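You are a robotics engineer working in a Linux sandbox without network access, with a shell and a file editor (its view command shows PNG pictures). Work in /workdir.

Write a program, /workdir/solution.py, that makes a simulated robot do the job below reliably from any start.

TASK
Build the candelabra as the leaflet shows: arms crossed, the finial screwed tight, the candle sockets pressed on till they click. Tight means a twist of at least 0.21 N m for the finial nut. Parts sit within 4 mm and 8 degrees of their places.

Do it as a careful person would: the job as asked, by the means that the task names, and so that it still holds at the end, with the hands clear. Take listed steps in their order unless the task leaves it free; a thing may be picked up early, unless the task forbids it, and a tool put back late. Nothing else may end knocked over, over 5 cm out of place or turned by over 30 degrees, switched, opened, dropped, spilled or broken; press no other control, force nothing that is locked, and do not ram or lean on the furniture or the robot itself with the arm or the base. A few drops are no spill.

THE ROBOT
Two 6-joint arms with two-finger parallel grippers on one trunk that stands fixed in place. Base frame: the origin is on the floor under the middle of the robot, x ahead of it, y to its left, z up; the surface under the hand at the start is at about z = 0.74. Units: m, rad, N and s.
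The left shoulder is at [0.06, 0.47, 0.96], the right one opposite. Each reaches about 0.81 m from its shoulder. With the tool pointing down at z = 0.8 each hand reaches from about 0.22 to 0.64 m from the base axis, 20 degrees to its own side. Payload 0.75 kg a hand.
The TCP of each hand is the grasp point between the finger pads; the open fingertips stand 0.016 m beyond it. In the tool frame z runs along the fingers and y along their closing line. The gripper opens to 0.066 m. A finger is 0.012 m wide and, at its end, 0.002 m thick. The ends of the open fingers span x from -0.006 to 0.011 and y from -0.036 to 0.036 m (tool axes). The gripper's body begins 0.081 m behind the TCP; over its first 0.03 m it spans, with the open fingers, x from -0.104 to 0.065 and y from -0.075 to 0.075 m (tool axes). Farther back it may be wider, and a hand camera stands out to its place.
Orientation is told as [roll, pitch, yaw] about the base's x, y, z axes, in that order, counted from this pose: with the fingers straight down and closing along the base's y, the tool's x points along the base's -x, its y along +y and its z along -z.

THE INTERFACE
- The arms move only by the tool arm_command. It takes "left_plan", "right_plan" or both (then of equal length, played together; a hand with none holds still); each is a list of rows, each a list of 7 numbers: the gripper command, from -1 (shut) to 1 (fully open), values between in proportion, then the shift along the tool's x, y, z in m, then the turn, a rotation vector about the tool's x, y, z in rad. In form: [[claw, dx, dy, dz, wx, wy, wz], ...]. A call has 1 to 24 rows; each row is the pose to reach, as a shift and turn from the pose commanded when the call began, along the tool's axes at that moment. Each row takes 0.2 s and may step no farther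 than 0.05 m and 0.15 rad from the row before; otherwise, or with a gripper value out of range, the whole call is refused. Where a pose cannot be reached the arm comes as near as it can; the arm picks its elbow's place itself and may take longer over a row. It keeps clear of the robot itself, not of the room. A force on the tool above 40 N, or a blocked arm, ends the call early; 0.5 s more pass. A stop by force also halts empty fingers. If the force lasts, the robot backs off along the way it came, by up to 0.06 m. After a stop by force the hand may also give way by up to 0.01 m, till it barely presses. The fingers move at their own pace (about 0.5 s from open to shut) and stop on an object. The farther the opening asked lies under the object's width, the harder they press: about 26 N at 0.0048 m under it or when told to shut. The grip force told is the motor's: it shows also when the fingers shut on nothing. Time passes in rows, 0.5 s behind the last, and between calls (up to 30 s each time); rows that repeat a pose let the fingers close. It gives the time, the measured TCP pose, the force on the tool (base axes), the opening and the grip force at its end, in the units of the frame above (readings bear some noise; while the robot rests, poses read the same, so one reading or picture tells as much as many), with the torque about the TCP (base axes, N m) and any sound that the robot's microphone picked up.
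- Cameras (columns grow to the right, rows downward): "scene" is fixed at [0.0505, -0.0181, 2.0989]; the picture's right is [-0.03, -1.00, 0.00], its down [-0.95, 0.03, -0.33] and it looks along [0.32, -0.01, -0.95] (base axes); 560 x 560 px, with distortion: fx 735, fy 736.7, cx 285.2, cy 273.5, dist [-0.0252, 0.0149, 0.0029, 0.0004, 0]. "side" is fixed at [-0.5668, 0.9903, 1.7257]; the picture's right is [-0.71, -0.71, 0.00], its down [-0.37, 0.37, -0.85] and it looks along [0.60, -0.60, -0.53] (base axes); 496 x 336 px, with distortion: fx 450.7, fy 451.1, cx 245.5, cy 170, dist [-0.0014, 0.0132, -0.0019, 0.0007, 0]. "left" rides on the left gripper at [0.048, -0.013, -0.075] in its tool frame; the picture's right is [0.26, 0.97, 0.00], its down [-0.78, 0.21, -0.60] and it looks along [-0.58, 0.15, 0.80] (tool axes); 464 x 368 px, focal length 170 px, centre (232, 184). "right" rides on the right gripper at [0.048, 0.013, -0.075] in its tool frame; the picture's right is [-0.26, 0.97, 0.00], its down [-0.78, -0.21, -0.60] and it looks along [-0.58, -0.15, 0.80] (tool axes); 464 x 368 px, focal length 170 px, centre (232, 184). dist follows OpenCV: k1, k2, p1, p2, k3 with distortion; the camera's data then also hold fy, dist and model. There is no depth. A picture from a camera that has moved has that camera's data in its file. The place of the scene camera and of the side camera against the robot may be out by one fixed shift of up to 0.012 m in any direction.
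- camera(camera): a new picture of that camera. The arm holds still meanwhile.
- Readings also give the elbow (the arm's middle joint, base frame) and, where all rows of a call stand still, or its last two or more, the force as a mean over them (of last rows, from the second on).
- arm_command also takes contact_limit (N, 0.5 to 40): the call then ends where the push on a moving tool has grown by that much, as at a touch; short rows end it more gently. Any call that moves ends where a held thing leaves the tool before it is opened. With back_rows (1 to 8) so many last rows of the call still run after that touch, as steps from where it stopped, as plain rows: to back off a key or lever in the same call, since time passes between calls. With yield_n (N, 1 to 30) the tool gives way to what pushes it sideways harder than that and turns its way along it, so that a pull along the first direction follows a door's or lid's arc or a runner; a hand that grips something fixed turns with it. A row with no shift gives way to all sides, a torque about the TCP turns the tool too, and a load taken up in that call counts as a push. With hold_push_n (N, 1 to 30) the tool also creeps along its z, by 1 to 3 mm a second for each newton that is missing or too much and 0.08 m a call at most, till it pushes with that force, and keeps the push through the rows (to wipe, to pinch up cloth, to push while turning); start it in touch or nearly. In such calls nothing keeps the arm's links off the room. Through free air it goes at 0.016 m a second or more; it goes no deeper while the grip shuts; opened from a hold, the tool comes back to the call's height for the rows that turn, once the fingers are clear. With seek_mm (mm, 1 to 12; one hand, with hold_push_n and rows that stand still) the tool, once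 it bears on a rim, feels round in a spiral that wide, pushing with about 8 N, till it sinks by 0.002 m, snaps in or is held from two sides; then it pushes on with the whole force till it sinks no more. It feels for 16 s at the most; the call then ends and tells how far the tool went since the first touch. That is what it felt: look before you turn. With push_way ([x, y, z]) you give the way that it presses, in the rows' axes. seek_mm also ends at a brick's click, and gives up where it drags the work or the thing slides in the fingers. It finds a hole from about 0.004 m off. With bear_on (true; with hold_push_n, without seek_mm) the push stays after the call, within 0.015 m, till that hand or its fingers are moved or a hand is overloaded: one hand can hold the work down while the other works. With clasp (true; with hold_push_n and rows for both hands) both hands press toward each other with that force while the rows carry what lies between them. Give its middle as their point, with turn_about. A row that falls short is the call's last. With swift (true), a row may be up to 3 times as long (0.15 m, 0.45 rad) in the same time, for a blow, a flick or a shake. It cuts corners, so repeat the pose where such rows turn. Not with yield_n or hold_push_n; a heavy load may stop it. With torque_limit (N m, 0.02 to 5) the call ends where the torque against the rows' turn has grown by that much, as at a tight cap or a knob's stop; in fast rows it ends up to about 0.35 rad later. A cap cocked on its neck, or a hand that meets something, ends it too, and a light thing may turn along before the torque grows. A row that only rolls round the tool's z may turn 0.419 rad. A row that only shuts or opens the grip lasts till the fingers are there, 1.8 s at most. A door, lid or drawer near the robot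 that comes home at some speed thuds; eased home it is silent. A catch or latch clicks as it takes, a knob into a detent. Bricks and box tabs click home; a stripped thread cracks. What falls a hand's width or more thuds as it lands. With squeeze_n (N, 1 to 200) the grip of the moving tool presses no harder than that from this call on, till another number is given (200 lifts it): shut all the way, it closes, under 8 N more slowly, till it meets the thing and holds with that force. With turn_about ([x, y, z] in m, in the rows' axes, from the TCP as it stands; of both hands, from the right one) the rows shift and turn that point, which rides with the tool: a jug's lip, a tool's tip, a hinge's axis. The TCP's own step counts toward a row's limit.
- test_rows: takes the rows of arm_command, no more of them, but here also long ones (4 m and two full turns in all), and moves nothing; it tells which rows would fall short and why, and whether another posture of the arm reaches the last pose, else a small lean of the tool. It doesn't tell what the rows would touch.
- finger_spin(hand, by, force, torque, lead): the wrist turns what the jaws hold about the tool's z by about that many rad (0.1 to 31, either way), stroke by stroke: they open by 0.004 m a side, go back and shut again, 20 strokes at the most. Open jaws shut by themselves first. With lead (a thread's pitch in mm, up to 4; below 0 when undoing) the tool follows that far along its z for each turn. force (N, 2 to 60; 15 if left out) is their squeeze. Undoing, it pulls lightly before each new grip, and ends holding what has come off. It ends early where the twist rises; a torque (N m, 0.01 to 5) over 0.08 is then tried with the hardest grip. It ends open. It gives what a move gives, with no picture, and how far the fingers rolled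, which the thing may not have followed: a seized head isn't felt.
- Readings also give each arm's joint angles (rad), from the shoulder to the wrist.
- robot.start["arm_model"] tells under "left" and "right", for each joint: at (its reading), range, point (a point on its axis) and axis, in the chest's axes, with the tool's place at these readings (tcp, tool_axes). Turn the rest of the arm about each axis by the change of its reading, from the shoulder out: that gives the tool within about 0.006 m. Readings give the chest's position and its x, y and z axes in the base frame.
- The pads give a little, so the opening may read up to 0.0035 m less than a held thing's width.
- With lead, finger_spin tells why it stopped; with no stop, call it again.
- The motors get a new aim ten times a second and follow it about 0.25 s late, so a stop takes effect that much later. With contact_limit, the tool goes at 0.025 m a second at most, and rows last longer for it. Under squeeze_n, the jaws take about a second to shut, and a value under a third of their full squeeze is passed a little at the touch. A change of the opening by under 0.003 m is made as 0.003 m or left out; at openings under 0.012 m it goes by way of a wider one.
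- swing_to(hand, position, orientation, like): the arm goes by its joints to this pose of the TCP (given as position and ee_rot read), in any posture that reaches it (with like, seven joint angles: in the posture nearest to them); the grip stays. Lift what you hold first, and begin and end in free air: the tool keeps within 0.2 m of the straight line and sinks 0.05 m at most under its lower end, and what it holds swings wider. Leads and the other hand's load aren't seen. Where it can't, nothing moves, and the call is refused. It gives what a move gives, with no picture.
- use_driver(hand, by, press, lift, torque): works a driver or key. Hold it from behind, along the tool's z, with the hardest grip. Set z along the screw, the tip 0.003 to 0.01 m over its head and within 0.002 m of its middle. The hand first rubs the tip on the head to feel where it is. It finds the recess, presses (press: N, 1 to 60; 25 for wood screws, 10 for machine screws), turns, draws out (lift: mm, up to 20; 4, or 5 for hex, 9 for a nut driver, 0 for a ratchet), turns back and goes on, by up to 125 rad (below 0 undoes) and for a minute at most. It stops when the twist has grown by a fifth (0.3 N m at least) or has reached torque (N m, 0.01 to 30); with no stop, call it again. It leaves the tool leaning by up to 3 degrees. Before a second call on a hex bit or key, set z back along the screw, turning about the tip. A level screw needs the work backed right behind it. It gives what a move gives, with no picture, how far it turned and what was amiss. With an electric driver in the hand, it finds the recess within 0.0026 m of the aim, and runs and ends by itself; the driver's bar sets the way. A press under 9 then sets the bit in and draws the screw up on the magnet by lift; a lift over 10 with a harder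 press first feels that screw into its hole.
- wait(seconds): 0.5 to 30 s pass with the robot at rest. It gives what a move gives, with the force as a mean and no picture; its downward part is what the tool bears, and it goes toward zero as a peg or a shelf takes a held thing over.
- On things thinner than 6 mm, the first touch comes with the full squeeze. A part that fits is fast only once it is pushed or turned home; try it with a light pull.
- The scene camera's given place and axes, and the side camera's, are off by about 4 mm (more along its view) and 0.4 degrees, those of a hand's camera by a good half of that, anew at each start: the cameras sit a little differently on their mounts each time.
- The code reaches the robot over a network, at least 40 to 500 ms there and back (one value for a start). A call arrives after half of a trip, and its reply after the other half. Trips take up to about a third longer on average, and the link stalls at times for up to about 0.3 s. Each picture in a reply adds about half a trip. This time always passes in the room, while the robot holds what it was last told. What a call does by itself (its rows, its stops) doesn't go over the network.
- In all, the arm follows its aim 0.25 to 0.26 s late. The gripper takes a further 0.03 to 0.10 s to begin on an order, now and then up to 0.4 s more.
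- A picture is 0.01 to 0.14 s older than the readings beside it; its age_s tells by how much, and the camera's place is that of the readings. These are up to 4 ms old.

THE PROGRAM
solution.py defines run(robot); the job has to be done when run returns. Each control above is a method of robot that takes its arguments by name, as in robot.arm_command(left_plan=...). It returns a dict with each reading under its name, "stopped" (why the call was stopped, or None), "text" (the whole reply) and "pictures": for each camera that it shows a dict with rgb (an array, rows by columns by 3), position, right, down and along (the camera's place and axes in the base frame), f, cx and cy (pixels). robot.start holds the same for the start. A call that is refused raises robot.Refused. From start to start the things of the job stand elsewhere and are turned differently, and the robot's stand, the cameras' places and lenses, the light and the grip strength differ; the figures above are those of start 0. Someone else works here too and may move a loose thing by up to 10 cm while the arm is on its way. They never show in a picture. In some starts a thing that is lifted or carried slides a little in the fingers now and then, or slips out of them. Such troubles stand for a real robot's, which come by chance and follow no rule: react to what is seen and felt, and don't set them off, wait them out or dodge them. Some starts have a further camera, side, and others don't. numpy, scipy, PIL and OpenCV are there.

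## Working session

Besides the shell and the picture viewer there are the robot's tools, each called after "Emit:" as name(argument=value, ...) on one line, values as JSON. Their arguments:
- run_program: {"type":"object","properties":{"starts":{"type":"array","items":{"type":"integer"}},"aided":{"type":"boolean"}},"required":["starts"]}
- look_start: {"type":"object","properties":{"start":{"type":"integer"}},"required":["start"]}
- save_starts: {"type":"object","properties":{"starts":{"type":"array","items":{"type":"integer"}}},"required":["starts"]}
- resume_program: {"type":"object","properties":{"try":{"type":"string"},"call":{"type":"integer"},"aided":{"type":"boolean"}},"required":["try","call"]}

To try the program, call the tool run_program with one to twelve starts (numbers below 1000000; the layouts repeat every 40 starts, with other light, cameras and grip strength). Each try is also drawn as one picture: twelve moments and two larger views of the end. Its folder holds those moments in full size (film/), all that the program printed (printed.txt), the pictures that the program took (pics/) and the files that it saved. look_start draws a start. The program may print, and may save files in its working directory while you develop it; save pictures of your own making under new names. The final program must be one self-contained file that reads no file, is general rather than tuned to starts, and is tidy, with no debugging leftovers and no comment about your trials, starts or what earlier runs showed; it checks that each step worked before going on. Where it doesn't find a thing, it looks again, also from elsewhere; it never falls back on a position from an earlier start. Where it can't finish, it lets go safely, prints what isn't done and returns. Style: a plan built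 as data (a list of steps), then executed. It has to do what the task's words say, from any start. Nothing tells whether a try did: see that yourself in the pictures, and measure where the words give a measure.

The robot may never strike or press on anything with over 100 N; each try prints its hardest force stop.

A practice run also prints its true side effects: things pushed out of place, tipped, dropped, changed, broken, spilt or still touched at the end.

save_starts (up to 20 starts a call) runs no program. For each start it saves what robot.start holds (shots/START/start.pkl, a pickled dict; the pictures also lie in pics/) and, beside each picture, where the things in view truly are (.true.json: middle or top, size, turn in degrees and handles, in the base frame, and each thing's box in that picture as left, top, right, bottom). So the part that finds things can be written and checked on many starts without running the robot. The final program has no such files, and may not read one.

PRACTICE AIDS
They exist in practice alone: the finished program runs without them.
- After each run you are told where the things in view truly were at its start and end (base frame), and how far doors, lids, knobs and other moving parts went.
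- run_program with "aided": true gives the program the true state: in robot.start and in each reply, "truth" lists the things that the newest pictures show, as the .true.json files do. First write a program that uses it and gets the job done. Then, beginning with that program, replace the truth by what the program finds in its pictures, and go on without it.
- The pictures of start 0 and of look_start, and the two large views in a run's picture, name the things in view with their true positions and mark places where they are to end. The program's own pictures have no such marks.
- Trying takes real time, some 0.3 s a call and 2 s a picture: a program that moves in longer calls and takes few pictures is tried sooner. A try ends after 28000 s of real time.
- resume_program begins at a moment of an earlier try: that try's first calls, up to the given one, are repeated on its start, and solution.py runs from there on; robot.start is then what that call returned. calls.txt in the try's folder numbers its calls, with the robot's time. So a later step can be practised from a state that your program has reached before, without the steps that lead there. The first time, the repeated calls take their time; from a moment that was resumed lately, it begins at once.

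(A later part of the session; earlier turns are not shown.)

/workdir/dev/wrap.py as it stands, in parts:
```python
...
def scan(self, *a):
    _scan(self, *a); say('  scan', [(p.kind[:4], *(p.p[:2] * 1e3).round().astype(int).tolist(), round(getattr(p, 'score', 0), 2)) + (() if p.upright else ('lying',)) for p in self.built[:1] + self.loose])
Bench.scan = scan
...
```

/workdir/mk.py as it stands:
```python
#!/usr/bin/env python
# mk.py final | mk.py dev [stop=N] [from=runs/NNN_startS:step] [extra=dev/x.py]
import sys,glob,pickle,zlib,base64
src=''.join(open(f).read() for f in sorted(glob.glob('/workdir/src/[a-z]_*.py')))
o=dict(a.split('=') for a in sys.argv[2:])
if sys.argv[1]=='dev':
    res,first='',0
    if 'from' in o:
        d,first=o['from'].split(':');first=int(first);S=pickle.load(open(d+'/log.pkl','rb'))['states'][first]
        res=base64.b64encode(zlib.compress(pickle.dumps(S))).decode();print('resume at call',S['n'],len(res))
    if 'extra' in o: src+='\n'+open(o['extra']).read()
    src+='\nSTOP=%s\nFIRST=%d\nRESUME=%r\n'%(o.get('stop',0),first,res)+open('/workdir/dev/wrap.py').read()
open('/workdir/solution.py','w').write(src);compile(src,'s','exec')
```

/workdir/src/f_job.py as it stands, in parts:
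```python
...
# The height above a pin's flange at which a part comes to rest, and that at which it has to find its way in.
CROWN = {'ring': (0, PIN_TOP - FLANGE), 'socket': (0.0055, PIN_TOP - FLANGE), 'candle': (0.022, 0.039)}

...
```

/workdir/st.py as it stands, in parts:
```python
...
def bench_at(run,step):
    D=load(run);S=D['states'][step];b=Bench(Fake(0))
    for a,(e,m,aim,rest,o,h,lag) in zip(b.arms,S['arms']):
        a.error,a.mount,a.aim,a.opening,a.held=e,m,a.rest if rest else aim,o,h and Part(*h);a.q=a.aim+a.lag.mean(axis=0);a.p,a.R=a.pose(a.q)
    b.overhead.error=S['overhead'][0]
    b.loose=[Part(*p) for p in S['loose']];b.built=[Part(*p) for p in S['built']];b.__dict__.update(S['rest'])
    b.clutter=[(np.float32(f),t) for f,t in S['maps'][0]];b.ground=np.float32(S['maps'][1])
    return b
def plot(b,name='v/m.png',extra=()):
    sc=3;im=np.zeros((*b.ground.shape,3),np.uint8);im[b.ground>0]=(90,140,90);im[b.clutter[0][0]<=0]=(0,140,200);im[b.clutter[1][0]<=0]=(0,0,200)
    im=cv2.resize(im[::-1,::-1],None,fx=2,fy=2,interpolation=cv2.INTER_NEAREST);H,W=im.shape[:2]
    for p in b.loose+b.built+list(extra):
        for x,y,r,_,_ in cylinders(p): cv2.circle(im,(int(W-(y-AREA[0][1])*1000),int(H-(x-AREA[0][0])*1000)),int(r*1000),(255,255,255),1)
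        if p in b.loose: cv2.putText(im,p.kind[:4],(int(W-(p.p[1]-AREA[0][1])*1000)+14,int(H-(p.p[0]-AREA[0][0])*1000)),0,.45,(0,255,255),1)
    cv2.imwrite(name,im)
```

```bash
cd /workdir && cat runs/043_start0/printed_full.txt | cut -c1-170 | grep -v "gauge\|confirm"
```

```text
[557 0s] == step 14 put on socket 1 real 1
[557 0s]   pick socket [ 0.3045 -0.2375] right cost 1.22 lean 0.45 -> [0.4066 0.0409 0.929 ]
[559 901s] Could not put on socket 1: the socket is not where it was.
[565 911s]    fit 1 find_foot foot sup 0.72 d [-1.1  0.8  0. ] [0. 0. 0.]
[565 911s]   scan [('foot', 324, -6, 0), ('rack', 524, -281, np.float32(0.68)), ('sock', 353, -216, np.float32(0.76)), ('sock', 314, -399, np.float32(0.59)), ('sock', 408
[565 911s] == step 14 put on socket 1 real 8
[565 911s]   pick socket [ 0.3535 -0.2158] right cost 1.22 lean 0.45 -> [0.4066 0.0409 0.929 ]
[575 930s]   held [10.9  0.1 28.4] w 0.0269 gf 25.7
[577 935s]    fit 8 locate pin sup 0.91 d [0.  0.1 0. ] [0. 0. 0.]
[580 940s]    sink from [0.4084 0.0417 0.9408] to [0.4086 0.0424 0.9326] want 0.9278 F [-2.4, -4.8, 7.8]
[586 950s]    sink from [0.4091 0.0429 0.9402] to [0.4102 0.0423 0.9328] want 0.9278 F [-3.7, -6.0, 4.6]
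[594 964s]    sink from [0.4079 0.04   0.9382] to [0.4062 0.0394 0.9253] want 0.9278 F [-2.1, -1.4, 1.7]
[598 968s]    fit 12 locate pin sup 0.78 d [0.1 0.  0. ] [0. 0. 0.]
[598 968s]    fit 13 inspect socket sup 0.78 d [-0.3 -1.1 -1. ] [0. 0. 0.]
[598 968s] == step 15 press socket 1 until it clicks real 32
[604 985s]    fit 17 locate pin sup 0.65 d [-0.   0.1  0. ] [0. 0. 0.]
[608 992s]    sink from [0.4058 0.0432 0.9598] to [0.4049 0.043  0.9459] want 0.9450 F [0.6, 0.1, 1.9]
[612 997s]   ! arm_command ['heard: snap']
[613 999s] == step 16 put on socket 2 real 44
[613 999s]   pick socket [ 0.3383 -0.3408] right cost 0.96 lean 0.30 -> [0.2761 0.0773 0.884 ]
[623 1018s]   held [ 8.4 -0.1 31.2] w 0.0269 gf 26.1
[626 1026s]    fit 24 locate pin sup 0.74 d [-0.1 -0.   0. ] [0. 0. 0.]
[632 1037s]    sink from [0.2772 0.0785 0.8962] to [0.2778 0.0793 0.892 ] want 0.8862 F [-0.4, -0.5, 5.4]
[640 1052s]    sink from [0.2777 0.0801 0.8959] to [0.277  0.0806 0.8916] want 0.8862 F [-1.8, -4.3, 7.8]
[647 1064s]    sink from [0.2769 0.0771 0.8979] to [0.2752 0.0761 0.8842] want 0.8862 F [-2.1, -5.5, 0.6]
[651 1067s]    fit 28 locate pin sup 0.85 d [0.2 0.1 0. ] [0. 0. 0.]
[651 1067s]    fit 29 inspect socket sup 0.67 d [-0.4 -1.4 -1. ] [0. 0. 0.]
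[651 1067s] == step 17 press socket 2 until it clicks real 72
[657 1084s]    fit 33 locate pin sup 0.61 d [ 0.5 -0.5  0. ] [0. 0. 0.]
[662 1094s]    sink from [0.2746 0.0774 0.9214] to [0.2735 0.0792 0.9028] want 0.9041 F [-1.4, 3.0, 0.4]
[667 1100s]   ! arm_command ['heard: snap']
[668 1102s] == step 18 put on socket 3 real 84
[668 1102s]   pick socket [ 0.4077 -0.3645] right cost 0.54 lean 0.00 -> [ 0.37   -0.0849  0.8851]
[678 1121s]   held [ 0.9 -0.2 31.3] w 0.0265 gf 25.5
[681 1131s]    fit 40 locate pin sup 0.88 d [-0.  0.  0.] [0. 0. 0.]
[686 1140s]    sink from [ 0.3728 -0.0858  0.8973] to [ 0.3747 -0.0863  0.8864] want 0.8852 F [-0.9, -0.7, 1.6]
[690 1145s]    fit 44 locate pin sup 0.74 d [-0.   0.2  0. ] [0. 0. 0.]
[690 1145s]    fit 45 inspect socket sup 0.85 d [ 0.9 -0.1  0.3] [0. 0. 0.]
[690 1145s] == step 19 press socket 3 until it clicks real 102
[693 1153s]    fit 49 locate pin sup 0.80 d [0.2 0.  0. ] [0. 0. 0.]
[697 1161s]    sink from [ 0.3723 -0.0859  0.9244] to [ 0.371  -0.0876  0.9051] want 0.9065 F [-2.4, -3.3, 1.2]
[703 1168s]   ! arm_command ['heard: snap']
[704 1170s] == step 20 put on socket 4 real 113
[704 1170s]   pick socket [ 0.3136 -0.3994] right cost 0.70 lean 0.00 -> [ 0.2426 -0.0518  0.9295]
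[711 1178s]   held [ 1.3 -0.1 31.9] w 0.0269 gf 26.2
[714 1188s]    fit 56 locate pin sup 0.92 d [0.2 0.1 0. ] [0. 0. 0.]
[719 1198s]    sink from [ 0.2426 -0.052   0.9422] to [ 0.2448 -0.0529  0.9279] want 0.9287 F [-0.4, -1.3, 0.5]
[723 1203s]    fit 60 locate pin sup 0.70 d [0.1 0.3 0. ] [0. 0. 0.]
[723 1203s]    fit 61 inspect socket sup 0.66 d [0.7 0.2 0.5] [0. 0. 0.]
[723 1203s] == step 21 press socket 4 until it clicks real 128
[725 1208s]    fit 65 locate pin sup 0.81 d [-0.  0.  0.] [0. 0. 0.]
[730 1217s]    sink from [ 0.2427 -0.0527  0.9641] to [ 0.2431 -0.0532  0.9484] want 0.9478 F [-0.3, -0.9, 0.6]
[735 1223s]   ! arm_command ['heard: snap']
[736 1225s] == step 22 put in candle 1 real 136
[736 1225s]   pick candle [ 0.5066 -0.3575] right cost 0.56 lean 0.60 -> [0.4053 0.0414 0.9453]
[747 1238s]   held [34.  -0.1 62.2] w 0.0186 gf 25.7
[749 1242s]    fit 72 locate pin sup 0.79 d [0.2 0.1 0. ] [0. 0. 0.]
[755 1254s]    sink from [0.4079 0.0427 0.9601] to [0.4085 0.0424 0.9481] want 0.9506 F [-1.3, -3.4, -1.6]
[759 1257s]    fit 76 locate pin sup 0.57 d [ 0. -0.  0.] [0. 0. 0.]
[759 1257s]    fit 77 inspect candle sup 0.62 d [ 0.9 -0.5  0.1] [0. 0. 0.]
[759 1257s] == step 23 put in candle 2 real 149
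[759 1257s]   pick candle [ 0.518  -0.3068] right cost 0.33 lean 0.45 -> [0.2784 0.0761 0.9027]
[771 1272s]   held [25.7 -0.8 68.8] w 0.0186 gf 25.8
[773 1277s]    fit 84 locate pin sup 0.74 d [-1.6  2.2  0. ] [0. 0. 0.]
[780 1291s]    sink from [0.2769 0.0774 0.9162] to [0.2768 0.0773 0.9066] want 0.9087 F [-1.4, -3.9, -1.2]
[784 1294s]    fit 88 locate pin sup 0.69 d [-0.2 -2.9  0. ] [0. 0. 0.]
[784 1294s]    fit 89 inspect candle sup 0.87 d [ 0.1 -0.  -0.4] [0. 0. 0.]
[784 1294s] == step 24 put in candle 3 real 164
[784 1294s]   pick candle [ 0.5294 -0.2561] right cost 0.00 lean 0.00 -> [ 0.3741 -0.0872  0.9019]
[797 1313s]   held [ 0.7  0.1 71.5] w 0.0186 gf 25.7
[800 1323s]    fit 96 locate pin sup 0.81 d [-0.1  0.   0. ] [0. 0. 0.]
[806 1335s]    sink from [ 0.3729 -0.0858  0.9204] to [ 0.3722 -0.0864  0.9067] want 0.9088 F [-2.1, -1.8, -0.6]
[810 1338s]    fit 100 locate pin sup 0.72 d [0.  0.2 0. ] [0. 0. 0.]
[810 1338s]    fit 101 inspect candle sup 0.81 d [ 1.9 -0.3 -1. ] [0. 0. 0.]
[810 1338s] == step 25 put in candle 4 real 180
[810 1338s]   pick candle [ 0.5408 -0.2053] right cost 0.00 lean 0.00 -> [ 0.2436 -0.0519  0.9447]
[823 1353s]   held [-4.5  0.6 77.5] w 0.0186 gf 26.0
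[825 1358s]    fit 108 locate pin sup 0.86 d [-2.2  1.   0. ] [0. 0. 0.]
[832 1372s]    sink from [ 0.2411 -0.0523  0.9629] to [ 0.2415 -0.0523  0.9504] want 0.9494 F [1.2, -0.7, 0.6]
[836 1375s]    fit 112 locate pin sup 0.67 d [ 2.2 -1.1  0. ] [0. 0. 0.]
[836 1375s]    fit 113 inspect candle sup 0.76 d [ 0.1 -0.1  0.1] [0. 0. 0.]
[836 1375s] == step 26 take the hands away real 196
[839 1386s] The candelabra is built.
```

View /workdir/runs/043_start0/film.png

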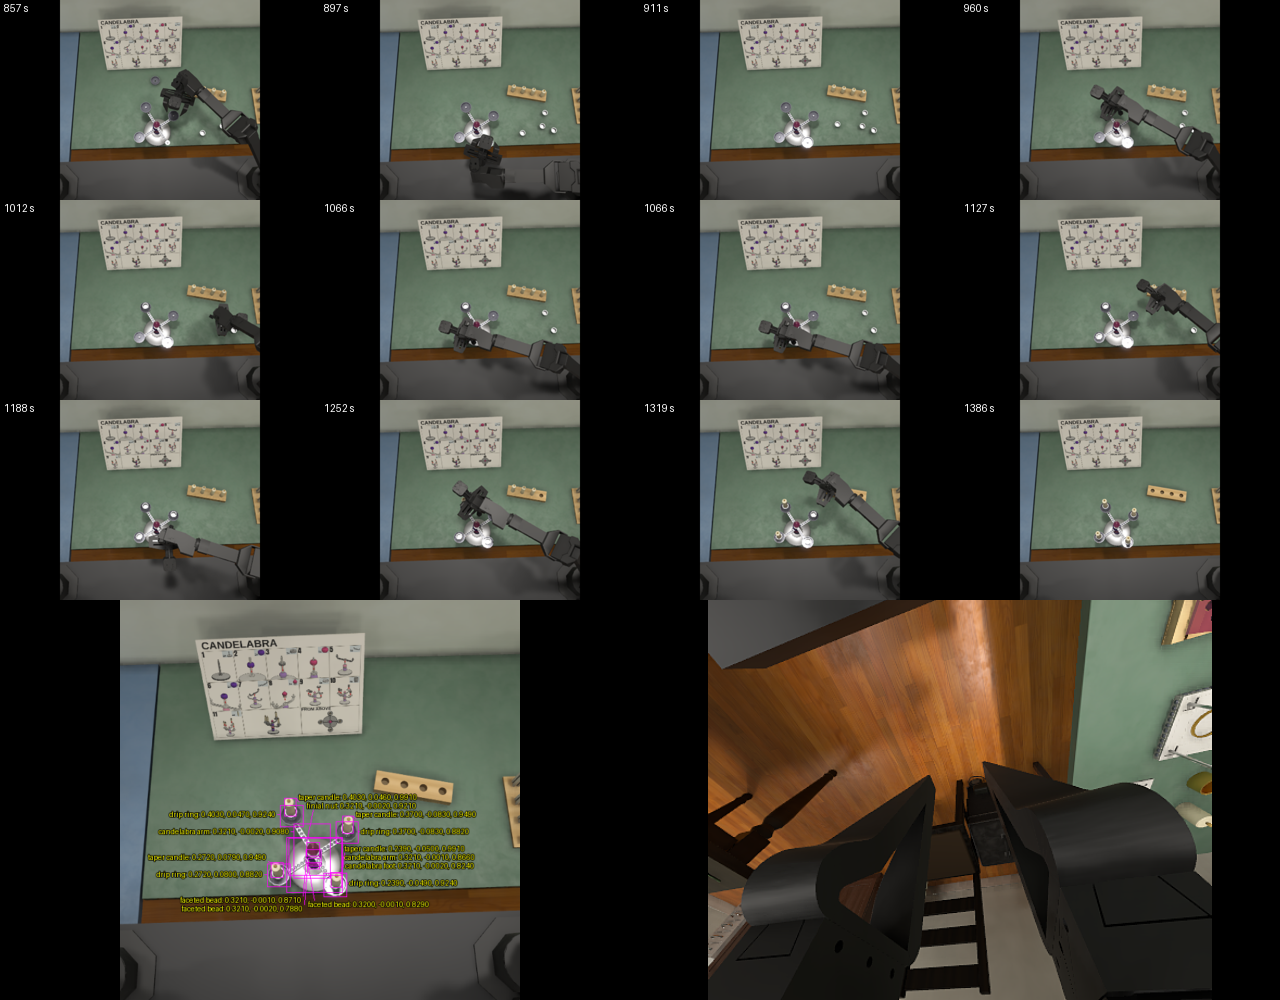

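```bash
cd /workdir && sed -i "s/'candle': (0.022, 0.039)/'candle': (0.0205, 0.039)/" src/f_job.py && sed -i "s/round(getattr(p, 'score', 0), 2)/round(float(getattr(p, 'score', 0)), 2)/" dev/wrap.py
./mk.py dev
```

```text
(no output)
```

Emit:
run_program(starts=[1,2,3,4], aided=true)

```text
start 1: the program ran to its end; ended at 1946 s after 1046 calls; force stops 0; side effects: none; picture: runs/044_start1/film.png
truly, at the start (base frame, m): candelabra foot middle [0.41, 0.08, 0.824], turned 0.0 degrees; faceted bead middle [0.484, 0.395, 0.754], turned -125.0 degrees; gem spacer middle [0.469, 0.318, 0.746], turned -137.0 degrees; faceted bead middle [0.338, 0.32, 0.754], turned 118.0 degrees; candelabra arm middle [0.45, 0.218, 0.763], turned 12.0 degrees; faceted bead middle [0.603, 0.321, 0.754], turned -28.0 degrees; candelabra arm middle [0.625, 0.172, 0.763], turned -74.0 degrees; drip ring middle [0.375, -0.216, 0.747], turned -56.0 degrees; taper candle middle [0.509, -0.074, 0.8], turned -82.0 degrees; drip ring middle [0.552, 0.014, 0.747], turned -15.0 degrees; taper candle middle [0.516, -0.126, 0.8], turned -82.0 degrees; drip ring middle [0.603, -0.324, 0.747], turned 118.0 degrees; taper candle middle [0.523, -0.177, 0.8], turned -82.0 degrees; drip ring middle [0.424, -0.069, 0.747], turned 70.0 degrees; taper candle middle [0.53, -0.229, 0.8], turned -82.0 degrees; finial nut middle [0.622, 0.461, 0.755], turned 16.0 degrees
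truly, at the end (base frame, m): candelabra foot middle [0.322, 0.012, 0.824], turned -20.0 degrees; faceted bead middle [0.322, 0.012, 0.788], turned -67.0 degrees; gem spacer middle [0.322, 0.013, 0.808], turned -149.0 degrees; faceted bead middle [0.323, 0.012, 0.829], turned -154.0 degrees; candelabra arm middle [0.322, 0.012, 0.866], turned 69.0 degrees; faceted bead middle [0.322, 0.012, 0.871], turned -57.0 degrees; candelabra arm middle [0.322, 0.012, 0.908], turned 156.0 degrees; drip ring middle [0.408, -0.027, 0.924], turned 143.0 degrees; taper candle middle [0.509, -0.074, 0.8], turned -82.0 degrees; drip ring middle [0.356, 0.101, 0.882], turned -74.0 degrees; taper candle middle [0.516, -0.126, 0.8], turned -82.0 degrees; drip ring middle [0.287, -0.076, 0.882], turned 168.0 degrees; taper candle middle [0.523, -0.177, 0.8], turned -82.0 degrees; drip ring middle [0.236, 0.052, 0.924], turned 160.0 degrees; taper candle middle [0.53, -0.229, 0.8], turned -82.0 degrees; finial nut middle [0.322, 0.012, 0.921], turned -146.0 degrees
[224 407s]   ! arm_command ['stopped in row 3 (left hand): the held thing left the tool; the commanded pose is now the measured one']
[224 407s] Could not thread the second arm across the first: the left arm stopped: stopped in row 3 (left hand): the held thing left the tool; the com
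[260 479s] Could not thread the second arm across the first: the arm does not go on the square.
[484 873s] The finial is tightened to 0.39 N m.
[771 1418s] Could not put on drip ring 1: the ring does not go on.
[1034 1914s] Could not put on socket 4: there is no way to move the socket.
[1041 1929s] Could not put on socket 4: there is no way to move the socket.
[1042 1929s] Could not put on socket 4: there is no way to move the socket.
[1043 1929s] Could not put on socket 4: there is no way to move the socket.
[1044 1929s] Could not put on socket 4: there is no way to move the socket.
[1045 1929s] Could not put on socket 4: there is no way to move the socket.
[1045 1929s] == step 20 put on socket 4 real 792
end real 796

start 2: the program ran to its end; ended at 1152 s after 732 calls; force stops 0; side effects: cb cup is still touched; picture: runs/044_start2/film.png
truly, at the start (base frame, m): candelabra foot middle [0.467, 0.036, 0.824], turned 14.0 degrees; faceted bead middle [0.255, 0.111, 0.754], turned -116.0 degrees; gem spacer middle [0.263, 0.404, 0.746], turned 35.0 degrees; faceted bead middle [0.282, 0.321, 0.754], turned -112.0 degrees; candelabra arm middle [0.443, 0.189, 0.763], turned -175.0 degrees; faceted bead middle [0.556, 0.431, 0.754], turned 73.0 degrees; candelabra arm middle [0.456, 0.291, 0.763], turned -24.0 degrees; drip ring middle [0.294, -0.373, 0.747], turned 151.0 degrees; taper candle middle [0.493, -0.103, 0.8], turned -106.0 degrees; drip ring middle [0.359, -0.199, 0.747], turned 53.0 degrees; taper candle middle [0.479, -0.153, 0.8], turned -106.0 degrees; drip ring middle [0.64, -0.22, 0.747], turned 6.0 degrees; taper candle middle [0.464, -0.203, 0.8], turned -106.0 degrees; drip ring middle [0.594, -0.359, 0.747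], turned -87.0 degrees; taper candle middle [0.45, -0.253, 0.8], turned -106.0 degrees; finial nut middle [0.367, 0.462, 0.755], turned -134.0 degrees
truly, at the end (base frame, m): candelabra foot middle [0.278, 0.01, 0.824], turned 17.0 degrees; faceted bead middle [0.278, 0.01, 0.871], turned -123.0 degrees; gem spacer middle [0.278, 0.009, 0.808], turned 138.0 degrees; faceted bead middle [0.277, 0.009, 0.829], turned 3.0 degrees; candelabra arm middle [0.278, 0.01, 0.908], turned 15.0 degrees; faceted bead middle [0.278, 0.009, 0.788], turned 136.0 degrees; candelabra arm middle [0.278, 0.009, 0.866], turned 106.0 degrees; drip ring middle [0.369, 0.034, 0.924], turned 62.0 degrees; taper candle middle [0.493, -0.103, 0.8], turned -106.0 degrees; drip ring middle [0.186, -0.015, 0.924], turned 29.0 degrees; taper candle middle [0.479, -0.153, 0.8], turned -106.0 degrees; drip ring middle [0.303, -0.081, 0.882], turned 66.0 degrees; taper candle middle [0.464, -0.203, 0.8], turned -106.0 degrees; drip ring middle [0.252, 0.101, 0.882], turned -36.0 degrees; taper candle middle [0.45, -0.253, 0.8], turned -106.0 degrees; finial nut middle [0.278, 0.01, 0.921], turned -86.0 degrees
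[252 396s] Could not start the finial on its thread: the finial is not where it was.
[266 423s] Could not start the finial on its thread: the fingers did not close on the finial.
[276 449s] Could not start the finial on its thread: the finial is not where it was.
[294 489s]   ! arm_command ['heard: thud', 'stopped in row 7 (left hand): the held thing left the tool; the commanded pose is now the measured one']
[294 489s] Could not start the finial on its thread: the left arm stopped: stopped in row 7 (left hand): the held thing left the tool; the commanded p
[485 786s] The finial is tightened to 0.41 N m.
[615 974s] Could not put on socket 1: the right arm does not reach the place.
[644 1017s] Could not put on socket 1: the right arm does not reach the place.
[674 1062s] Could not put on socket 1: the right arm does not reach the place.
[698 1102s] Could not put on socket 1: the right arm does not reach the place.
[724 1143s] Could not put on socket 1: the right arm does not reach the place.
[728 1148s] Could not put on socket 1: the socket does not lie in the fingers as it should.
[714 1124s] == step 14 put on socket 1 real 497
end real 507

start 3: the program ran to its end; ended at 1675 s after 1091 calls; force stops 0; side effects: none; picture: runs/044_start3/film.png
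truly, at the start (base frame, m): candelabra foot middle [0.515, 0.042, 0.824], turned 144.0 degrees; faceted bead middle [0.465, 0.383, 0.754], turned 98.0 degrees; gem spacer middle [0.556, 0.401, 0.746], turned -137.0 degrees; faceted bead middle [0.532, 0.31, 0.754], turned -93.0 degrees; candelabra arm middle [0.469, 0.211, 0.763], turned 12.0 degrees; faceted bead middle [0.258, 0.226, 0.754], turned -35.0 degrees; candelabra arm middle [0.328, 0.331, 0.763], turned -179.0 degrees; drip ring middle [0.287, -0.178, 0.747], turned -129.0 degrees; taper candle middle [0.493, -0.114, 0.8], turned -112.0 degrees; drip ring middle [0.318, -0.337, 0.747], turned -103.0 degrees; taper candle middle [0.474, -0.162, 0.8], turned -112.0 degrees; drip ring middle [0.597, -0.132, 0.747], turned -48.0 degrees; taper candle middle [0.454, -0.211, 0.8], turned -112.0 degrees; drip ring middle [0.286, 0.076, 0.747], turned 155.0 degrees; taper candle middle [0.435, -0.259, 0.8], turned -112.0 degrees; finial nut middle [0.368, 0.127, 0.755], turned -34.0 degrees
truly, at the end (base frame, m): candelabra foot middle [0.334, -0.001, 0.824], turned 135.0 degrees; faceted bead middle [0.335, -0.001, 0.788], turned -159.0 degrees; gem spacer middle [0.335, 0.0, 0.808], turned 174.0 degrees; faceted bead middle [0.334, -0.001, 0.829], turned -132.0 degrees; candelabra arm middle [0.334, -0.001, 0.866], turned -45.0 degrees; faceted bead middle [0.334, 0.0, 0.871], turned 94.0 degrees; candelabra arm middle [0.334, -0.001, 0.908], turned -136.0 degrees; drip ring middle [0.267, 0.066, 0.882], turned 142.0 degrees; taper candle middle [0.266, -0.067, 0.991], turned -123.0 degrees; drip ring middle [0.4, -0.069, 0.882], turned -172.0 degrees; taper candle middle [0.4, -0.068, 0.949],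 turned -112.0 degrees; drip ring middle [0.266, -0.067, 0.924], turned -47.0 degrees; taper candle middle [0.267, 0.067, 0.949], turned -102.0 degrees; drip ring middle [0.402, 0.066, 0.924], turned 49.0 degrees; taper candle middle [0.402, 0.065, 0.991], turned -172.0 degrees; finial nut middle [0.334, -0.001, 0.921], turned -165.0 degrees
[303 447s] Could not start the finial on its thread: the finial is not where it was.
[459 699s] The finial is tightened to 0.41 N m.
[676 1032s] Could not put on drip ring 1: the ring does not go on.
[1091 1674s] The candelabra is built.
[1088 1664s] == step 26 take the hands away real 691
end real 693

start 4: the program ran to its end; ended at 1903 s after 1020 calls; force stops 0; side effects: none; picture: runs/044_start4/film.png
truly, at the start (base frame, m): candelabra foot middle [0.283, -0.046, 0.824], turned 148.0 degrees; faceted bead middle [0.479, 0.354, 0.754], turned -112.0 degrees; gem spacer middle [0.414, 0.12, 0.746], turned 135.0 degrees; faceted bead middle [0.298, 0.282, 0.754], turned 45.0 degrees; candelabra arm middle [0.294, 0.212, 0.763], turned 173.0 degrees; faceted bead middle [0.403, 0.362, 0.754], turned 107.0 degrees; candelabra arm middle [0.466, 0.279, 0.763], turned -176.0 degrees; drip ring middle [0.352, -0.22, 0.747], turned 56.0 degrees; taper candle middle [0.448, -0.089, 0.8], turned -94.0 degrees; drip ring middle [0.243, 0.102, 0.747], turned -95.0 degrees; taper candle middle [0.445, -0.14, 0.8], turned -94.0 degrees; drip ring middle [0.536, -0.111, 0.747], turned 87.0 degrees; taper candle middle [0.441, -0.192, 0.8], turned -94.0 degrees; drip ring middle [0.241, -0.406, 0.747], turned -111.0 degrees; taper candle middle [0.437, -0.244, 0.8], turned -94.0 degrees; finial nut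 middle [0.565, 0.427, 0.755], turned 50.0 degrees
truly, at the end (base frame, m): candelabra foot middle [0.293, -0.029, 0.824], turned 154.0 degrees; faceted bead middle [0.293, -0.028, 0.788], turned -40.0 degrees; gem spacer middle [0.293, -0.028, 0.808], turned 133.0 degrees; faceted bead middle [0.293, -0.028, 0.829], turned 134.0 degrees; candelabra arm middle [0.293, -0.028, 0.908], turned -28.0 degrees; faceted bead middle [0.293, -0.028, 0.871], turned 175.0 degrees; candelabra arm middle [0.293, -0.028, 0.866], turned -118.0 degrees; drip ring middle [0.209, 0.017, 0.924], turned -164.0 degrees; taper candle middle [0.338, 0.055, 0.949], turned -144.0 degrees; drip ring middle [0.338, 0.056, 0.882], turned -173.0 degrees; taper candle middle [0.487, -0.404, 0.794], turned 57.0 degrees; drip ring middle [0.249, -0.112, 0.882], turned 36.0 degrees; taper candle middle [0.516, -0.267, 0.794], turned 86.0 degrees; drip ring middle [0.378, -0.073, 0.924], turned 89.0 degrees; taper candle middle [0.531, -0.327, 0.794], turned 26.0 degrees; finial nut middle [0.293, -0.029, 0.921], turned 176.0 degrees
[249 485s] Could not start the finial on its thread: the finial is not where it was.
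[270 524s] Could not start the finial on its thread: the finial does not lie in the fingers as it should.
[459 867s] The finial is tightened to 0.38 N m.
[647 1201s] Could not put on drip ring 1: the ring does not go on.
[878 1630s] Could not put on socket 4: there is no way to move the socket.
[923 1722s] Could not put in candle 1: the right arm does not reach the place.
[945 1764s] Could not put in candle 1: the right arm does not reach the place.
[973 1813s] Could not put in candle 1: the right arm does not reach the place.
[1008 1876s] Could not put in candle 2: no candle is to be seen.
[1015 1891s] Could not put in candle 2: no candle is to be seen.
[1016 1891s] Could not put in candle 2: no candle is to be seen.
[1017 1891s] Could not put in candle 2: no candle is to be seen.
[1018 1891s] Could not put in candle 2: no candle is to be seen.
[1019 1891s] Could not put in candle 2: no candle is to be seen.
[1019 1891s] == step 23 put in candle 2 real 770
end real 773
```

```bash
cd /workdir; awk '/step 10/,/step 11/' runs/044_start3/printed_full.txt | cut -c1-150 | sed -n '1,16p;36,70p'
```

```text
[463 702s] == step 10 put on drip ring 1 real 329
[463 702s]   pick ring [0.3895 0.2664] left cost 0.00 lean 0.00 -> [0.399  0.0681 0.9193]
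[466 709s]    fit 128 confirm ring sup 0.97 d [-0.2  0.   0. ] [0. 0. 0.]
[475 718s]    fit 129 gauge ring sup 0.97 d [-0.5 -0.1 -0.2] [ 0.  -0.1  0. ]
[475 718s]   held [-0.8  0.1 18.1] w 0.0507 gf 33.2
[477 721s]    fit 130 gauge ring sup 0.93 d [-0.  -0.  -0.1] [-0.   0.1 -0. ]
[477 721s]    fit 134 locate pin sup 0.90 d [ 0.3 -0.1  0. ] [0. 0. 0.]
[485 736s]    sink from [0.3988 0.0671 0.9487] to [0.398  0.0678 0.9364] want 0.9253 F [-3.1, 3.9, -1.5]
[491 745s]    sink from [0.3976 0.0666 0.9489] to [0.3973 0.0668 0.9397] want 0.9253 F [0.3, 0.2, 0.3]
[498 756s]    sink from [0.4003 0.0667 0.9474] to [0.4003 0.0668 0.9394] want 0.9253 F [-0.9, 1.3, 0.0]
[501 758s]    fit 135 gauge ring sup 0.97 d [-0.1 -0.   0.1] [-0.   0.1 -0. ]
[501 758s]    fit 139 locate pin sup 0.99 d [-0.   0.1  0. ] [0. 0. 0.]
[505 765s]    sink from [0.3986 0.0671 0.948 ] to [0.3986 0.0668 0.941 ] want 0.9256 F [0.6, -0.5, 0.7]
[514 780s]    sink from [0.397  0.067  0.9492] to [0.3967 0.0675 0.9332] want 0.9256 F [-3.8, 3.5, -1.5]
[521 792s]    sink from [0.4    0.0673 0.949 ] to [0.3988 0.0679 0.9371] want 0.9256 F [-0.7, 0.5, 0.5]
[528 803s]    sink from [0.3986 0.0663 0.9451] to [0.3983 0.0663 0.9383] want 0.9256 F [-3.0, 3.6, -1.2]
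[647 987s]    sink from [0.3978 0.0694 0.9486] to [0.397  0.0704 0.9357] want 0.9258 F [-2.8, 2.3, -0.7]
[658 1006s]    sink from [0.3955 0.0649 0.9487] to [0.3956 0.0646 0.9391] want 0.9258 F [0.1, -0.7, 1.0]
[663 1014s]    sink from [0.4018 0.0694 0.9469] to [0.4007 0.0704 0.9368] want 0.9258 F [-1.9, 2.6, -1.0]
[669 1023s]    sink from [0.3952 0.0677 0.9499] to [0.3953 0.0678 0.9384] want 0.9258 F [-0.8, 0.7, 0.0]
[674 1030s]    sink from [0.402  0.066  0.9492] to [0.4019 0.0659 0.9378] want 0.9258 F [-0.2, 1.2, 0.0]
[676 1032s] Could not put on drip ring 1: the ring does not go on.
[680 1037s]    fit 145 gauge ring sup 0.93 d [-0.2 -0.2 -0.1] [ 0.1 -0.   0. ]
[689 1046s]    fit 146 confirm ring sup 0.98 d [-0.4 -1.5  0. ] [0. 0. 0.]
[693 1053s]    fit 147 find_foot foot sup 0.85 d [ 1.8 -0.4  0. ] [0. 0. 0.]
[693 1053s]   scan [('foot', 330, 1, 0.71), ('rack', 462, -186, 0.71), ('ring', 344, 218, 0.89), ('ring', 594, -130, 0.69), ('ring', 316, -336, 0.62),
[693 1053s] == step 10 put on drip ring 1 real 456
[693 1053s]   pick ring [0.3438 0.2182] left cost 0.00 lean 0.00 -> [0.3982 0.0675 0.9208]
[696 1064s]    fit 148 confirm ring sup 0.96 d [-0.2 -0.2  0. ] [0. 0. 0.]
[704 1072s]    fit 149 gauge ring sup 1.00 d [ 0.4 -0.3  0.1] [ 0.  0. -0.]
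[704 1072s]   held [-2.1  0.2 20.9] w 0.0495 gf 33.3
[707 1080s]    fit 150 gauge ring sup 0.97 d [-0.1 -0.  -0. ] [-0.  0.  0.]
[707 1080s]    fit 154 locate pin sup 0.86 d [-0.1 -0.2  0. ] [0. 0. 0.]
[712 1089s]    sink from [0.3991 0.0685 0.9379] to [0.3992 0.0686 0.9274] want 0.9258 F [-0.3, 0.5, 1.3]
[716 1092s]    fit 158 locate pin sup 0.93 d [-0.   0.2  0. ] [0. 0. 0.]
[716 1092s]    fit 159 inspect ring sup 0.94 d [ 0.   0.1 -0.1] [0. 0. 0.]
[716 1092s] == step 11 put on drip ring 2 real 470
```

```bash
cd /workdir && grep -n "torque grew" runs/044_start3/printed_full.txt | cut -c1-60; python show.py 044_start3 calls 404 460 | cut -c1-150 | awk 'NR<14 || NR>36'; awk '/step 8/,/step 9/' runs/044_start3/printed_full.txt | cut -c1-150
```

```text
109:[409 636s]   ! arm_command ['stopped in row 3 (left hand
404 l follow [0.3313 0.0002 0.9323] hd -267.5 lag [-2 44 -6  4  6 -5] F [3.8, -5.5, -0.2] M [-0.03, -0.02, -0.03] w 0.046 0.1
405 l poise [0.3307 0.0006 0.9313] hd -267.9 lag [ 0 10  8  1  1  4] F [1.1, 1.0, -0.1] M [0.04, 0.03, 0.03] w 0.046 0.1
406 l sink [0.3311 0.0004 0.9286] hd -267.9 lag [ 1  4 13  1 -6  5] F [-0.6, 1.8, 0.6] M [-0.11, -0.02, 0.01] w 0.046 0.1
407 l grip [0.3304 0.0007 0.9282] hd -267.9 lag [0 7 9 0 1 3] F [-2.0, 4.5, 1.4] M [-0.02, -0.22, 0.03] w 0.0281 32.4
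408 l bear [0.3305 0.0006 0.9281] hd -267.8 lag [  0 -12   8   0   1   2] F [-1.5, 3.9, 9.7] M [0.09, 0.02, 0.0] w 0.0281 33.2
409 l roll [ 0.3302 -0.0007  0.9283] hd 85.3 lag [0 0 0 0 0 0] F [2.1, -2.2, -3.5] M [0.02, 0.09, -0.11] w 0.0269 32.8
410 l screw_ [ 0.3305 -0.0005  0.9283] hd 85.9 lag [ 1 16 11  0 -1 -9] F [0.2, 0.6, -10.2] M [-0.12, 0.08, -0.05] w 0.0269 32.9
411 l grip [ 0.3309 -0.0006  0.929 ] hd 86.2 lag [  1  17   7   0   2 -15] F [0.5, -2.3, -1.6] M [-0.04, -0.03, 0.0] w 0.046 0.1
412 l roll [ 0.3313 -0.0011  0.9319] hd -3.2 lag [  1  14   3   1   4 -24] F [-0.6, 1.7, -1.9] M [-0.07, -0.03, -0.01] w 0.046 0.0
414 l follow [0.3332 0.0011 0.9424] hd -2.6 lag [ 2 23 -6 -1  6 -8] F [4.4, -5.1, 0.6] M [0.03, -0.04, 0.0] w 0.046 0.1
415 l poise [0.332  0.0011 0.9387] hd -2.4 lag [  1  -5   7  -1   2 -13] F [0.0, 0.4, 0.2] M [0.0, -0.03, -0.01] w 0.046 0.0
416 l poise [0.3315 0.0012 0.9407] hd -2.3 lag [  2  -5   1   0   7 -13] F [-2.9, 4.3, -0.8] M [-0.06, -0.08, 0.01] w 0.046 0.0
417 l sink [0.3314 0.0014 0.9347] hd -2.4 lag [  1 -10   7   1   1 -13] F [-2.9, 5.3, -1.0] M [-0.11, -0.04, -0.03] w 0.046 0.1
444 l follow [0.3323 0.0014 0.9419] hd -2.5 lag [  3  22  -4   1   9 -16] F [2.5, -6.1, 1.3] M [0.07, 0.05, 0.02] w 0.046 0.0
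445 l poise [0.3331 0.0012 0.9404] hd -2.5 lag [  3 -10  10   0  -2 -15] F [0.2, 0.3, 0.7] M [0.03, 0.0, -0.03] w 0.046 0.0
446 l poise [0.3326 0.0007 0.9409] hd -2.5 lag [  3  -7   2   3   4 -15] F [-0.1, 0.4, 0.5] M [0.06, -0.04, 0.01] w 0.046 0.0
447 l poise [0.3306 0.0017 0.9389] hd -2.6 lag [  3  -9  12  -1  -3 -14] F [-1.3, 1.6, -0.3] M [-0.05, -0.06, -0.01] w 0.046 0.1
448 l poise [ 0.332  -0.0004  0.9411] hd -2.6 lag [  3  -7   1  -1   5 -14] F [-0.7, 0.8, 0.1] M [0.03, 0.02, -0.02] w 0.046 0.1
449 l poise [0.3311 0.0017 0.9405] hd -2.5 lag [  3  -7   4   0   3 -15] F [-1.2, 0.8, 1.2] M [0.02, 0.01, -0.01] w 0.046 0.1
450 l poise [0.3314 0.0017 0.939 ] hd -2.5 lag [  3  -6   7   0   2 -14] F [0.2, 0.9, -0.1] M [0.02, -0.04, 0.0] w 0.046 0.1
451 l poise [0.331  0.0009 0.9374] hd -2.6 lag [  3  -7  14  -1  -4 -14] F [0.0, -0.9, 0.5] M [0.03, 0.0, 0.01] w 0.046 0.0
452 l sink [0.3309 0.0008 0.9374] hd -2.6 lag [  2 -12  13  -1  -4 -14] F [-0.7, 0.6, -0.6] M [0.06, -0.02, 0.0] w 0.046 0.0
453 l grip [0.331  0.0013 0.9372] hd -2.2 lag [  2 -11  11   1   0 -20] F [-3.7, 5.8, 0.1] M [-0.17, -0.01, 0.05] w 0.0269 32.8
454 l bear [0.3312 0.0011 0.9371] hd -2.1 lag [  3 -27   4   0   6 -22] F [-4.3, 8.4, 10.1] M [0.03, -0.04, 0.13] w 0.0269 32.5
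455 l roll [0.3312 0.0011 0.9371] hd -2.6 lag [  3 -27   4   1   6 -53] F [-1.5, 1.0, 13.0] M [0.24, 0.1, 0.24] w 0.0269 32.5
456 l roll [0.3313 0.0011 0.937 ] hd -4.6 lag [  3 -28   6   0   4 -58] F [-2.5, 3.4, 12.4] M [0.19, 0.11, 0.3] w 0.0269 32.9
457 l roll [0.3313 0.001  0.937 ] hd -6.8 lag [  2 -27   5   1   5 -61] F [-0.5, 1.7, 13.6] M [0.2, 0.12, 0.3] w 0.0269 32.9
458 l roll [0.3313 0.001  0.937 ] hd -8.8 lag [  3 -28   7   1   2 -65] F [-1.5, 1.6, 14.3] M [0.27, 0.13, 0.37] w 0.0269 33.3
459 l roll [0.3313 0.001  0.937 ] hd -11.1 lag [  3 -28   7   0   3 -66] F [-0.6, 1.4, 14.2] M [0.3, 0.08, 0.44] w 0.0269 32.7
460 l screw_ [0.3313 0.0011 0.9372] hd -10.3 lag [  0  16  10   1   1 -14] F [-0.9, 1.0, -4.3] M [-0.09, 0.03, 0.05] w 0.0269 33.2
[274 405s] == step 8 start the finial on its thread real 177
[274 405s]   pick finial [0.2787 0.1649] left cost 2.50 lean 0.67 -> [0.285 0.16  0.74 ]
[276 411s]    fit 77 confirm finial sup 0.76 d [-0.5  2.4  0. ] [-0.   0.  -1.5]
[286 421s]    fit 78 gauge finial sup 0.78 d [-0.3 -0.3 -1.2] [-0.1  0.2  0. ]
[286 421s]   held [17.4 -0.  22.5] w 0.0265 gf 33.0
[289 428s]    fit 79 gauge finial sup 0.88 d [-0.  -0.3  0.1] [ 0.1 -0.2  0. ]
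[300 439s]    fit 80 confirm finial sup 0.64 d [-2.4 -1.6  0. ] [0. 0. 0.]
[300 439s]   pick finial [0.2843 0.1565] left cost 0.10 lean 0.00 -> [0.3298 0.0008 0.9085]
[303 447s]    fit 81 confirm finial sup 0.37 d [5.6 4.6 0. ] [0. 0. 0.]
[303 447s] Could not start the finial on its thread: the finial is not where it was.
[309 458s]    fit 82 find_foot foot sup 0.79 d [ 1.5 -0.1  0. ] [0. 0. 0.]
[309 458s]   scan [('foot', 330, 1, 0.71), ('rack', 462, -186, 0.71), ('fini', 288, 158, 0.92), ('ring', 390, 266, 0.91), ('ring', 594, -130, 0.69), (
[309 458s] == step 8 start the finial on its thread real 201
[309 458s]   pick finial [0.288  0.1581] left cost 0.10 lean 0.00 -> [0.3298 0.0008 0.9085]
[312 470s]    fit 83 confirm finial sup 0.63 d [-1.  -0.3  0. ] [0. 0. 0.]
[318 476s]    fit 84 gauge finial sup 0.76 d [ 0.2 -0.1 -0.7] [-0.2  0.4 -0. ]
[318 476s]   held [ 0.3  0.1 29.7] w 0.0277 gf 33.1
[321 484s]    fit 85 gauge finial sup 0.79 d [ 0.2  0.1 -0.3] [ 0.3 -0.1  0. ]
[326 492s]    sink from [0.3306 0.0012 0.9135] to [0.3306 0.002  0.9043] want 0.9040 F [-3.5, 4.1, 1.1]
[330 501s] == step 9 screw the finial tight real 221
```

```bash
cd /workdir && for s in 2 4; do awk '/step 8/,/step 9/' runs/044_start$s/printed_full.txt | cut -c1-170; done
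```

```text
[249 388s] == step 8 start the finial on its thread real 175
[249 388s]   pick finial [0.3556 0.4441] left cost 1.03 lean 0.67 -> [0.405 0.445 0.74 ]
[252 396s]    fit 69 confirm finial sup 0.13 d [ 3.1 -4.2  0. ] [ -0.    0.  -15.2]
[252 396s] Could not start the finial on its thread: the finial is not where it was.
[258 404s]    fit 70 find_foot foot sup 0.79 d [ 1.  -0.3  0. ] [0. 0. 0.]
[258 404s]   scan [('foot', 280, 12, 0.69), ('rack', 478, -174, 0.67), ('fini', 392, 367, 0.51), ('ring', 601, -353, 0.69), ('ring', 302, -369, 0.67), ('ring', 646, -214,
[258 404s] == step 8 start the finial on its thread real 184
[258 404s]   pick finial [0.3921 0.3669] left cost 0.00 lean 0.00 -> [0.2804 0.0121 0.9089]
[261 417s]    fit 71 confirm finial sup 0.68 d [ 3.2 -4.6  0. ] [0. 0. 0.]
[266 423s] Could not start the finial on its thread: the fingers did not close on the finial.
[273 436s]    fit 72 find_foot foot sup 0.80 d [ 1.  -0.3  0. ] [0. 0. 0.]
[273 436s]   scan [('foot', 280, 12, 0.69), ('rack', 478, -174, 0.67), ('fini', 393, 364, 0.48), ('ring', 601, -353, 0.68), ('ring', 302, -369, 0.66), ('ring', 646, -214,
[273 436s] == step 8 start the finial on its thread real 199
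[273 436s]   pick finial [0.3931 0.3641] left cost 0.00 lean 0.00 -> [0.2804 0.0121 0.9089]
[276 449s]    fit 73 confirm finial sup 0.43 d [4.5 2.8 0. ] [0. 0. 0.]
[276 449s] Could not start the finial on its thread: the finial is not where it was.
[283 461s]    fit 74 find_foot foot sup 0.80 d [ 1.  -0.3  0. ] [0. 0. 0.]
[283 461s]   scan [('foot', 280, 12, 0.69), ('rack', 478, -174, 0.67), ('fini', 393, 364, 0.5), ('ring', 601, -353, 0.69), ('ring', 302, -369, 0.67), ('ring', 646, -213, 
[283 461s] == step 8 start the finial on its thread real 209
[283 461s]   pick finial [0.393 0.364] left cost 0.00 lean 0.00 -> [0.2804 0.0121 0.9089]
[286 473s]    fit 75 confirm finial sup 0.59 d [4.8 2.5 0. ] [0. 0. 0.]
[292 480s]    fit 76 gauge finial sup 0.49 d [-4.7 -0.7  0.3] [-0.1  0.5 -0. ]
[292 480s]   held [-4.8 -0.  29.4] w 0.0277 gf 32.4
[294 489s]   ! arm_command ['heard: thud', 'stopped in row 7 (left hand): the held thing left the tool; the commanded pose is now the measured one']
[294 489s] Could not start the finial on its thread: the left arm stopped: stopped in row 7 (left hand): the held thing left the tool; the commanded pose is now the measu
[301 500s]    fit 77 find_foot foot sup 0.80 d [ 1.1 -0.4  0. ] [0. 0. 0.]
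[301 500s]   scan [('foot', 280, 12, 0.69), ('rack', 478, -174, 0.67), ('fini', 358, 189, 0.69, 'lying'), ('ring', 601, -353, 0.69), ('ring', 302, -369, 0.66), ('ring', 6
[301 500s] == step 8 start the finial on its thread real 226
[301 500s]   pick finial [0.358 0.189] left cost 3.55 lean 0.33 -> [0.3478 0.1688 0.755 ]
[304 513s]    fit 78 confirm finial sup 0.75 d [-0.2 -2.9  0. ] [ 0.   0.  -4.2]
[310 519s]    fit 79 gauge finial sup 0.78 d [-0.7  0.  -1.6] [-0.  0. -0.]
[310 519s]   held [23.8 -0.5 -0.7] w 0.0267 gf 32.4
[313 527s]    fit 80 gauge finial sup 0.76 d [ 0.2  0.3 -0.5] [ 0. -0.  0.]
[319 533s]    fit 81 confirm finial sup 0.74 d [ 0.6 -1.1  0. ] [ 0.  -0.   3.6]
[319 533s]   pick finial [0.3491 0.1682] left cost 1.16 lean 0.67 -> [0.36  0.175 0.74 ]
[321 536s]    fit 82 confirm finial sup 0.76 d [-2.6  0.6  0. ] [-0.   0.  -4.4]
[329 544s]    fit 83 gauge finial sup 0.82 d [ 0.2  0.3 -2.3] [ 0.1 -0.1  0. ]
[329 544s]   held [17.8 -0.1 22.5] w 0.0267 gf 32.9
[332 551s]    fit 84 gauge finial sup 0.86 d [-0.5  0.1  0.1] [-0.1  0.2  0. ]
[342 561s]    fit 85 confirm finial sup 0.81 d [-0.4  0.8  0. ] [0. 0. 0.]
[342 561s]   pick finial [0.3589 0.1755] left cost 0.00 lean 0.00 -> [0.2804 0.0121 0.9089]
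[345 569s]    fit 86 confirm finial sup 0.65 d [ 2.2 -0.1  0. ] [0. 0. 0.]
[354 578s]    fit 87 gauge finial sup 0.60 d [ 0.5  0.2 -0.3] [ 0.1 -0.2  0. ]
[354 578s]   held [ 0.4 -0.1 30.2] w 0.0265 gf 33.1
[356 580s]    fit 88 gauge finial sup 0.88 d [-0.1 -0.1 -0.5] [-0.  0.  0.]
[359 585s]    sink from [0.2817 0.0113 0.9159] to [0.2814 0.0124 0.9052] want 0.9050 F [-0.4, 1.2, 6.6]
[363 595s] == step 9 screw the finial tight real 268
[236 450s] == step 8 start the finial on its thread real 188
[236 450s]   pick finial [0.5641 0.4165] left cost 0.59 lean 0.00 -> [ 0.2913 -0.0317  0.9102]
[239 458s]    fit 67 confirm finial sup 0.41 d [0.2 4.1 0. ] [0. 0. 0.]
[239 458s] Could not start the finial on its thread: the finial is not where it was.
[246 472s]    fit 68 find_foot foot sup 0.68 d [-0.5 -0.5  0. ] [0. 0. 0.]
[246 472s]   scan [('foot', 291, -32, 0.71), ('rack', 440, -173, 0.89), ('fini', 564, 416, 0.79), ('ring', 465, 190, 0.8), ('ring', 236, -410, 0.65), ('ring', 534, -117, 
[246 472s] == step 8 start the finial on its thread real 200
[246 472s]   pick finial [0.5641 0.4165] left cost 0.59 lean 0.00 -> [ 0.2913 -0.0317  0.9102]
[249 485s]    fit 69 confirm finial sup 0.41 d [-2.6 -3.8  0. ] [0. 0. 0.]
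[249 485s] Could not start the finial on its thread: the finial is not where it was.
[256 499s]    fit 70 find_foot foot sup 0.70 d [-0.5 -0.5  0. ] [0. 0. 0.]
[256 499s]   scan [('foot', 291, -32, 0.71), ('rack', 440, -173, 0.89), ('fini', 564, 416, 0.76), ('ring', 465, 190, 0.8), ('ring', 534, -117, 0.65), ('ring', 236, -410, 
[256 499s] == step 8 start the finial on its thread real 211
[256 499s]   pick finial [0.5642 0.4165] left cost 0.59 lean 0.00 -> [ 0.2913 -0.0317  0.9102]
[259 511s]    fit 71 confirm finial sup 0.60 d [-0.1  4.3  0. ] [0. 0. 0.]
[270 524s]    fit 72 gauge finial sup 0.34 d [ 2.7  1.5 -0.6] [ 0.1 -0.1  0. ]
[270 524s] Could not start the finial on its thread: the finial does not lie in the fingers as it should.
[275 535s]    fit 73 gauge finial sup 0.39 d [-1.  -5.4 -0.9] [-0.3  0.1 -0. ]
[280 542s]    fit 74 confirm finial sup 0.54 d [-5.7  3.4  0. ] [0. 0. 0.]
[283 548s]    fit 75 find_foot foot sup 0.69 d [-0.5 -0.5  0. ] [0. 0. 0.]
[283 548s]   scan [('foot', 291, -32, 0.71), ('rack', 440, -173, 0.89), ('fini', 417, 379, 0.67, 'lying'), ('ring', 465, 190, 0.79), ('ring', 236, -410, 0.64), ('ring', 5
[283 548s] == step 8 start the finial on its thread real 231
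[283 548s]   pick finial [0.4168 0.3793] left cost 1.71 lean 0.84 -> [0.42  0.385 0.74 ]
[286 560s]    fit 76 confirm finial sup 0.80 d [ 1.7 -0.3  0. ] [0.  0.  0.5]
[296 572s]    fit 77 gauge finial sup 0.88 d [ 0.1 -0.3  0.9] [0.1 0.  0. ]
[296 572s]   held [-16.3  -0.   25. ] w 0.0267 gf 23.2
[298 577s]    fit 78 gauge finial sup 0.91 d [-0.2  0.1  0.1] [-0.   0.1  0. ]
[308 589s]    fit 79 confirm finial sup 1.00 d [-0.1  0.6  0. ] [0. 0. 0.]
[308 589s]   pick finial [0.4197 0.3854] left cost 0.59 lean 0.00 -> [ 0.2913 -0.0317  0.9102]
[311 597s]    fit 80 confirm finial sup 0.82 d [ 0.2 -1.2  0. ] [0. 0. 0.]
[318 606s]    fit 81 gauge finial sup 0.86 d [ 0.1 -0.4  0.2] [-0.1  0.3 -0. ]
[318 606s]   held [-0.   0.4 29.2] w 0.0277 gf 23.6
[321 614s]    fit 82 gauge finial sup 0.87 d [-0.  -0.1  0. ] [ 0.3 -0.2 -0. ]
[325 622s]    sink from [ 0.2909 -0.0327  0.9174] to [ 0.2915 -0.0315  0.9058] want 0.9069 F [-3.0, 6.7, 2.6]
[329 632s] == step 9 screw the finial tight real 268
```

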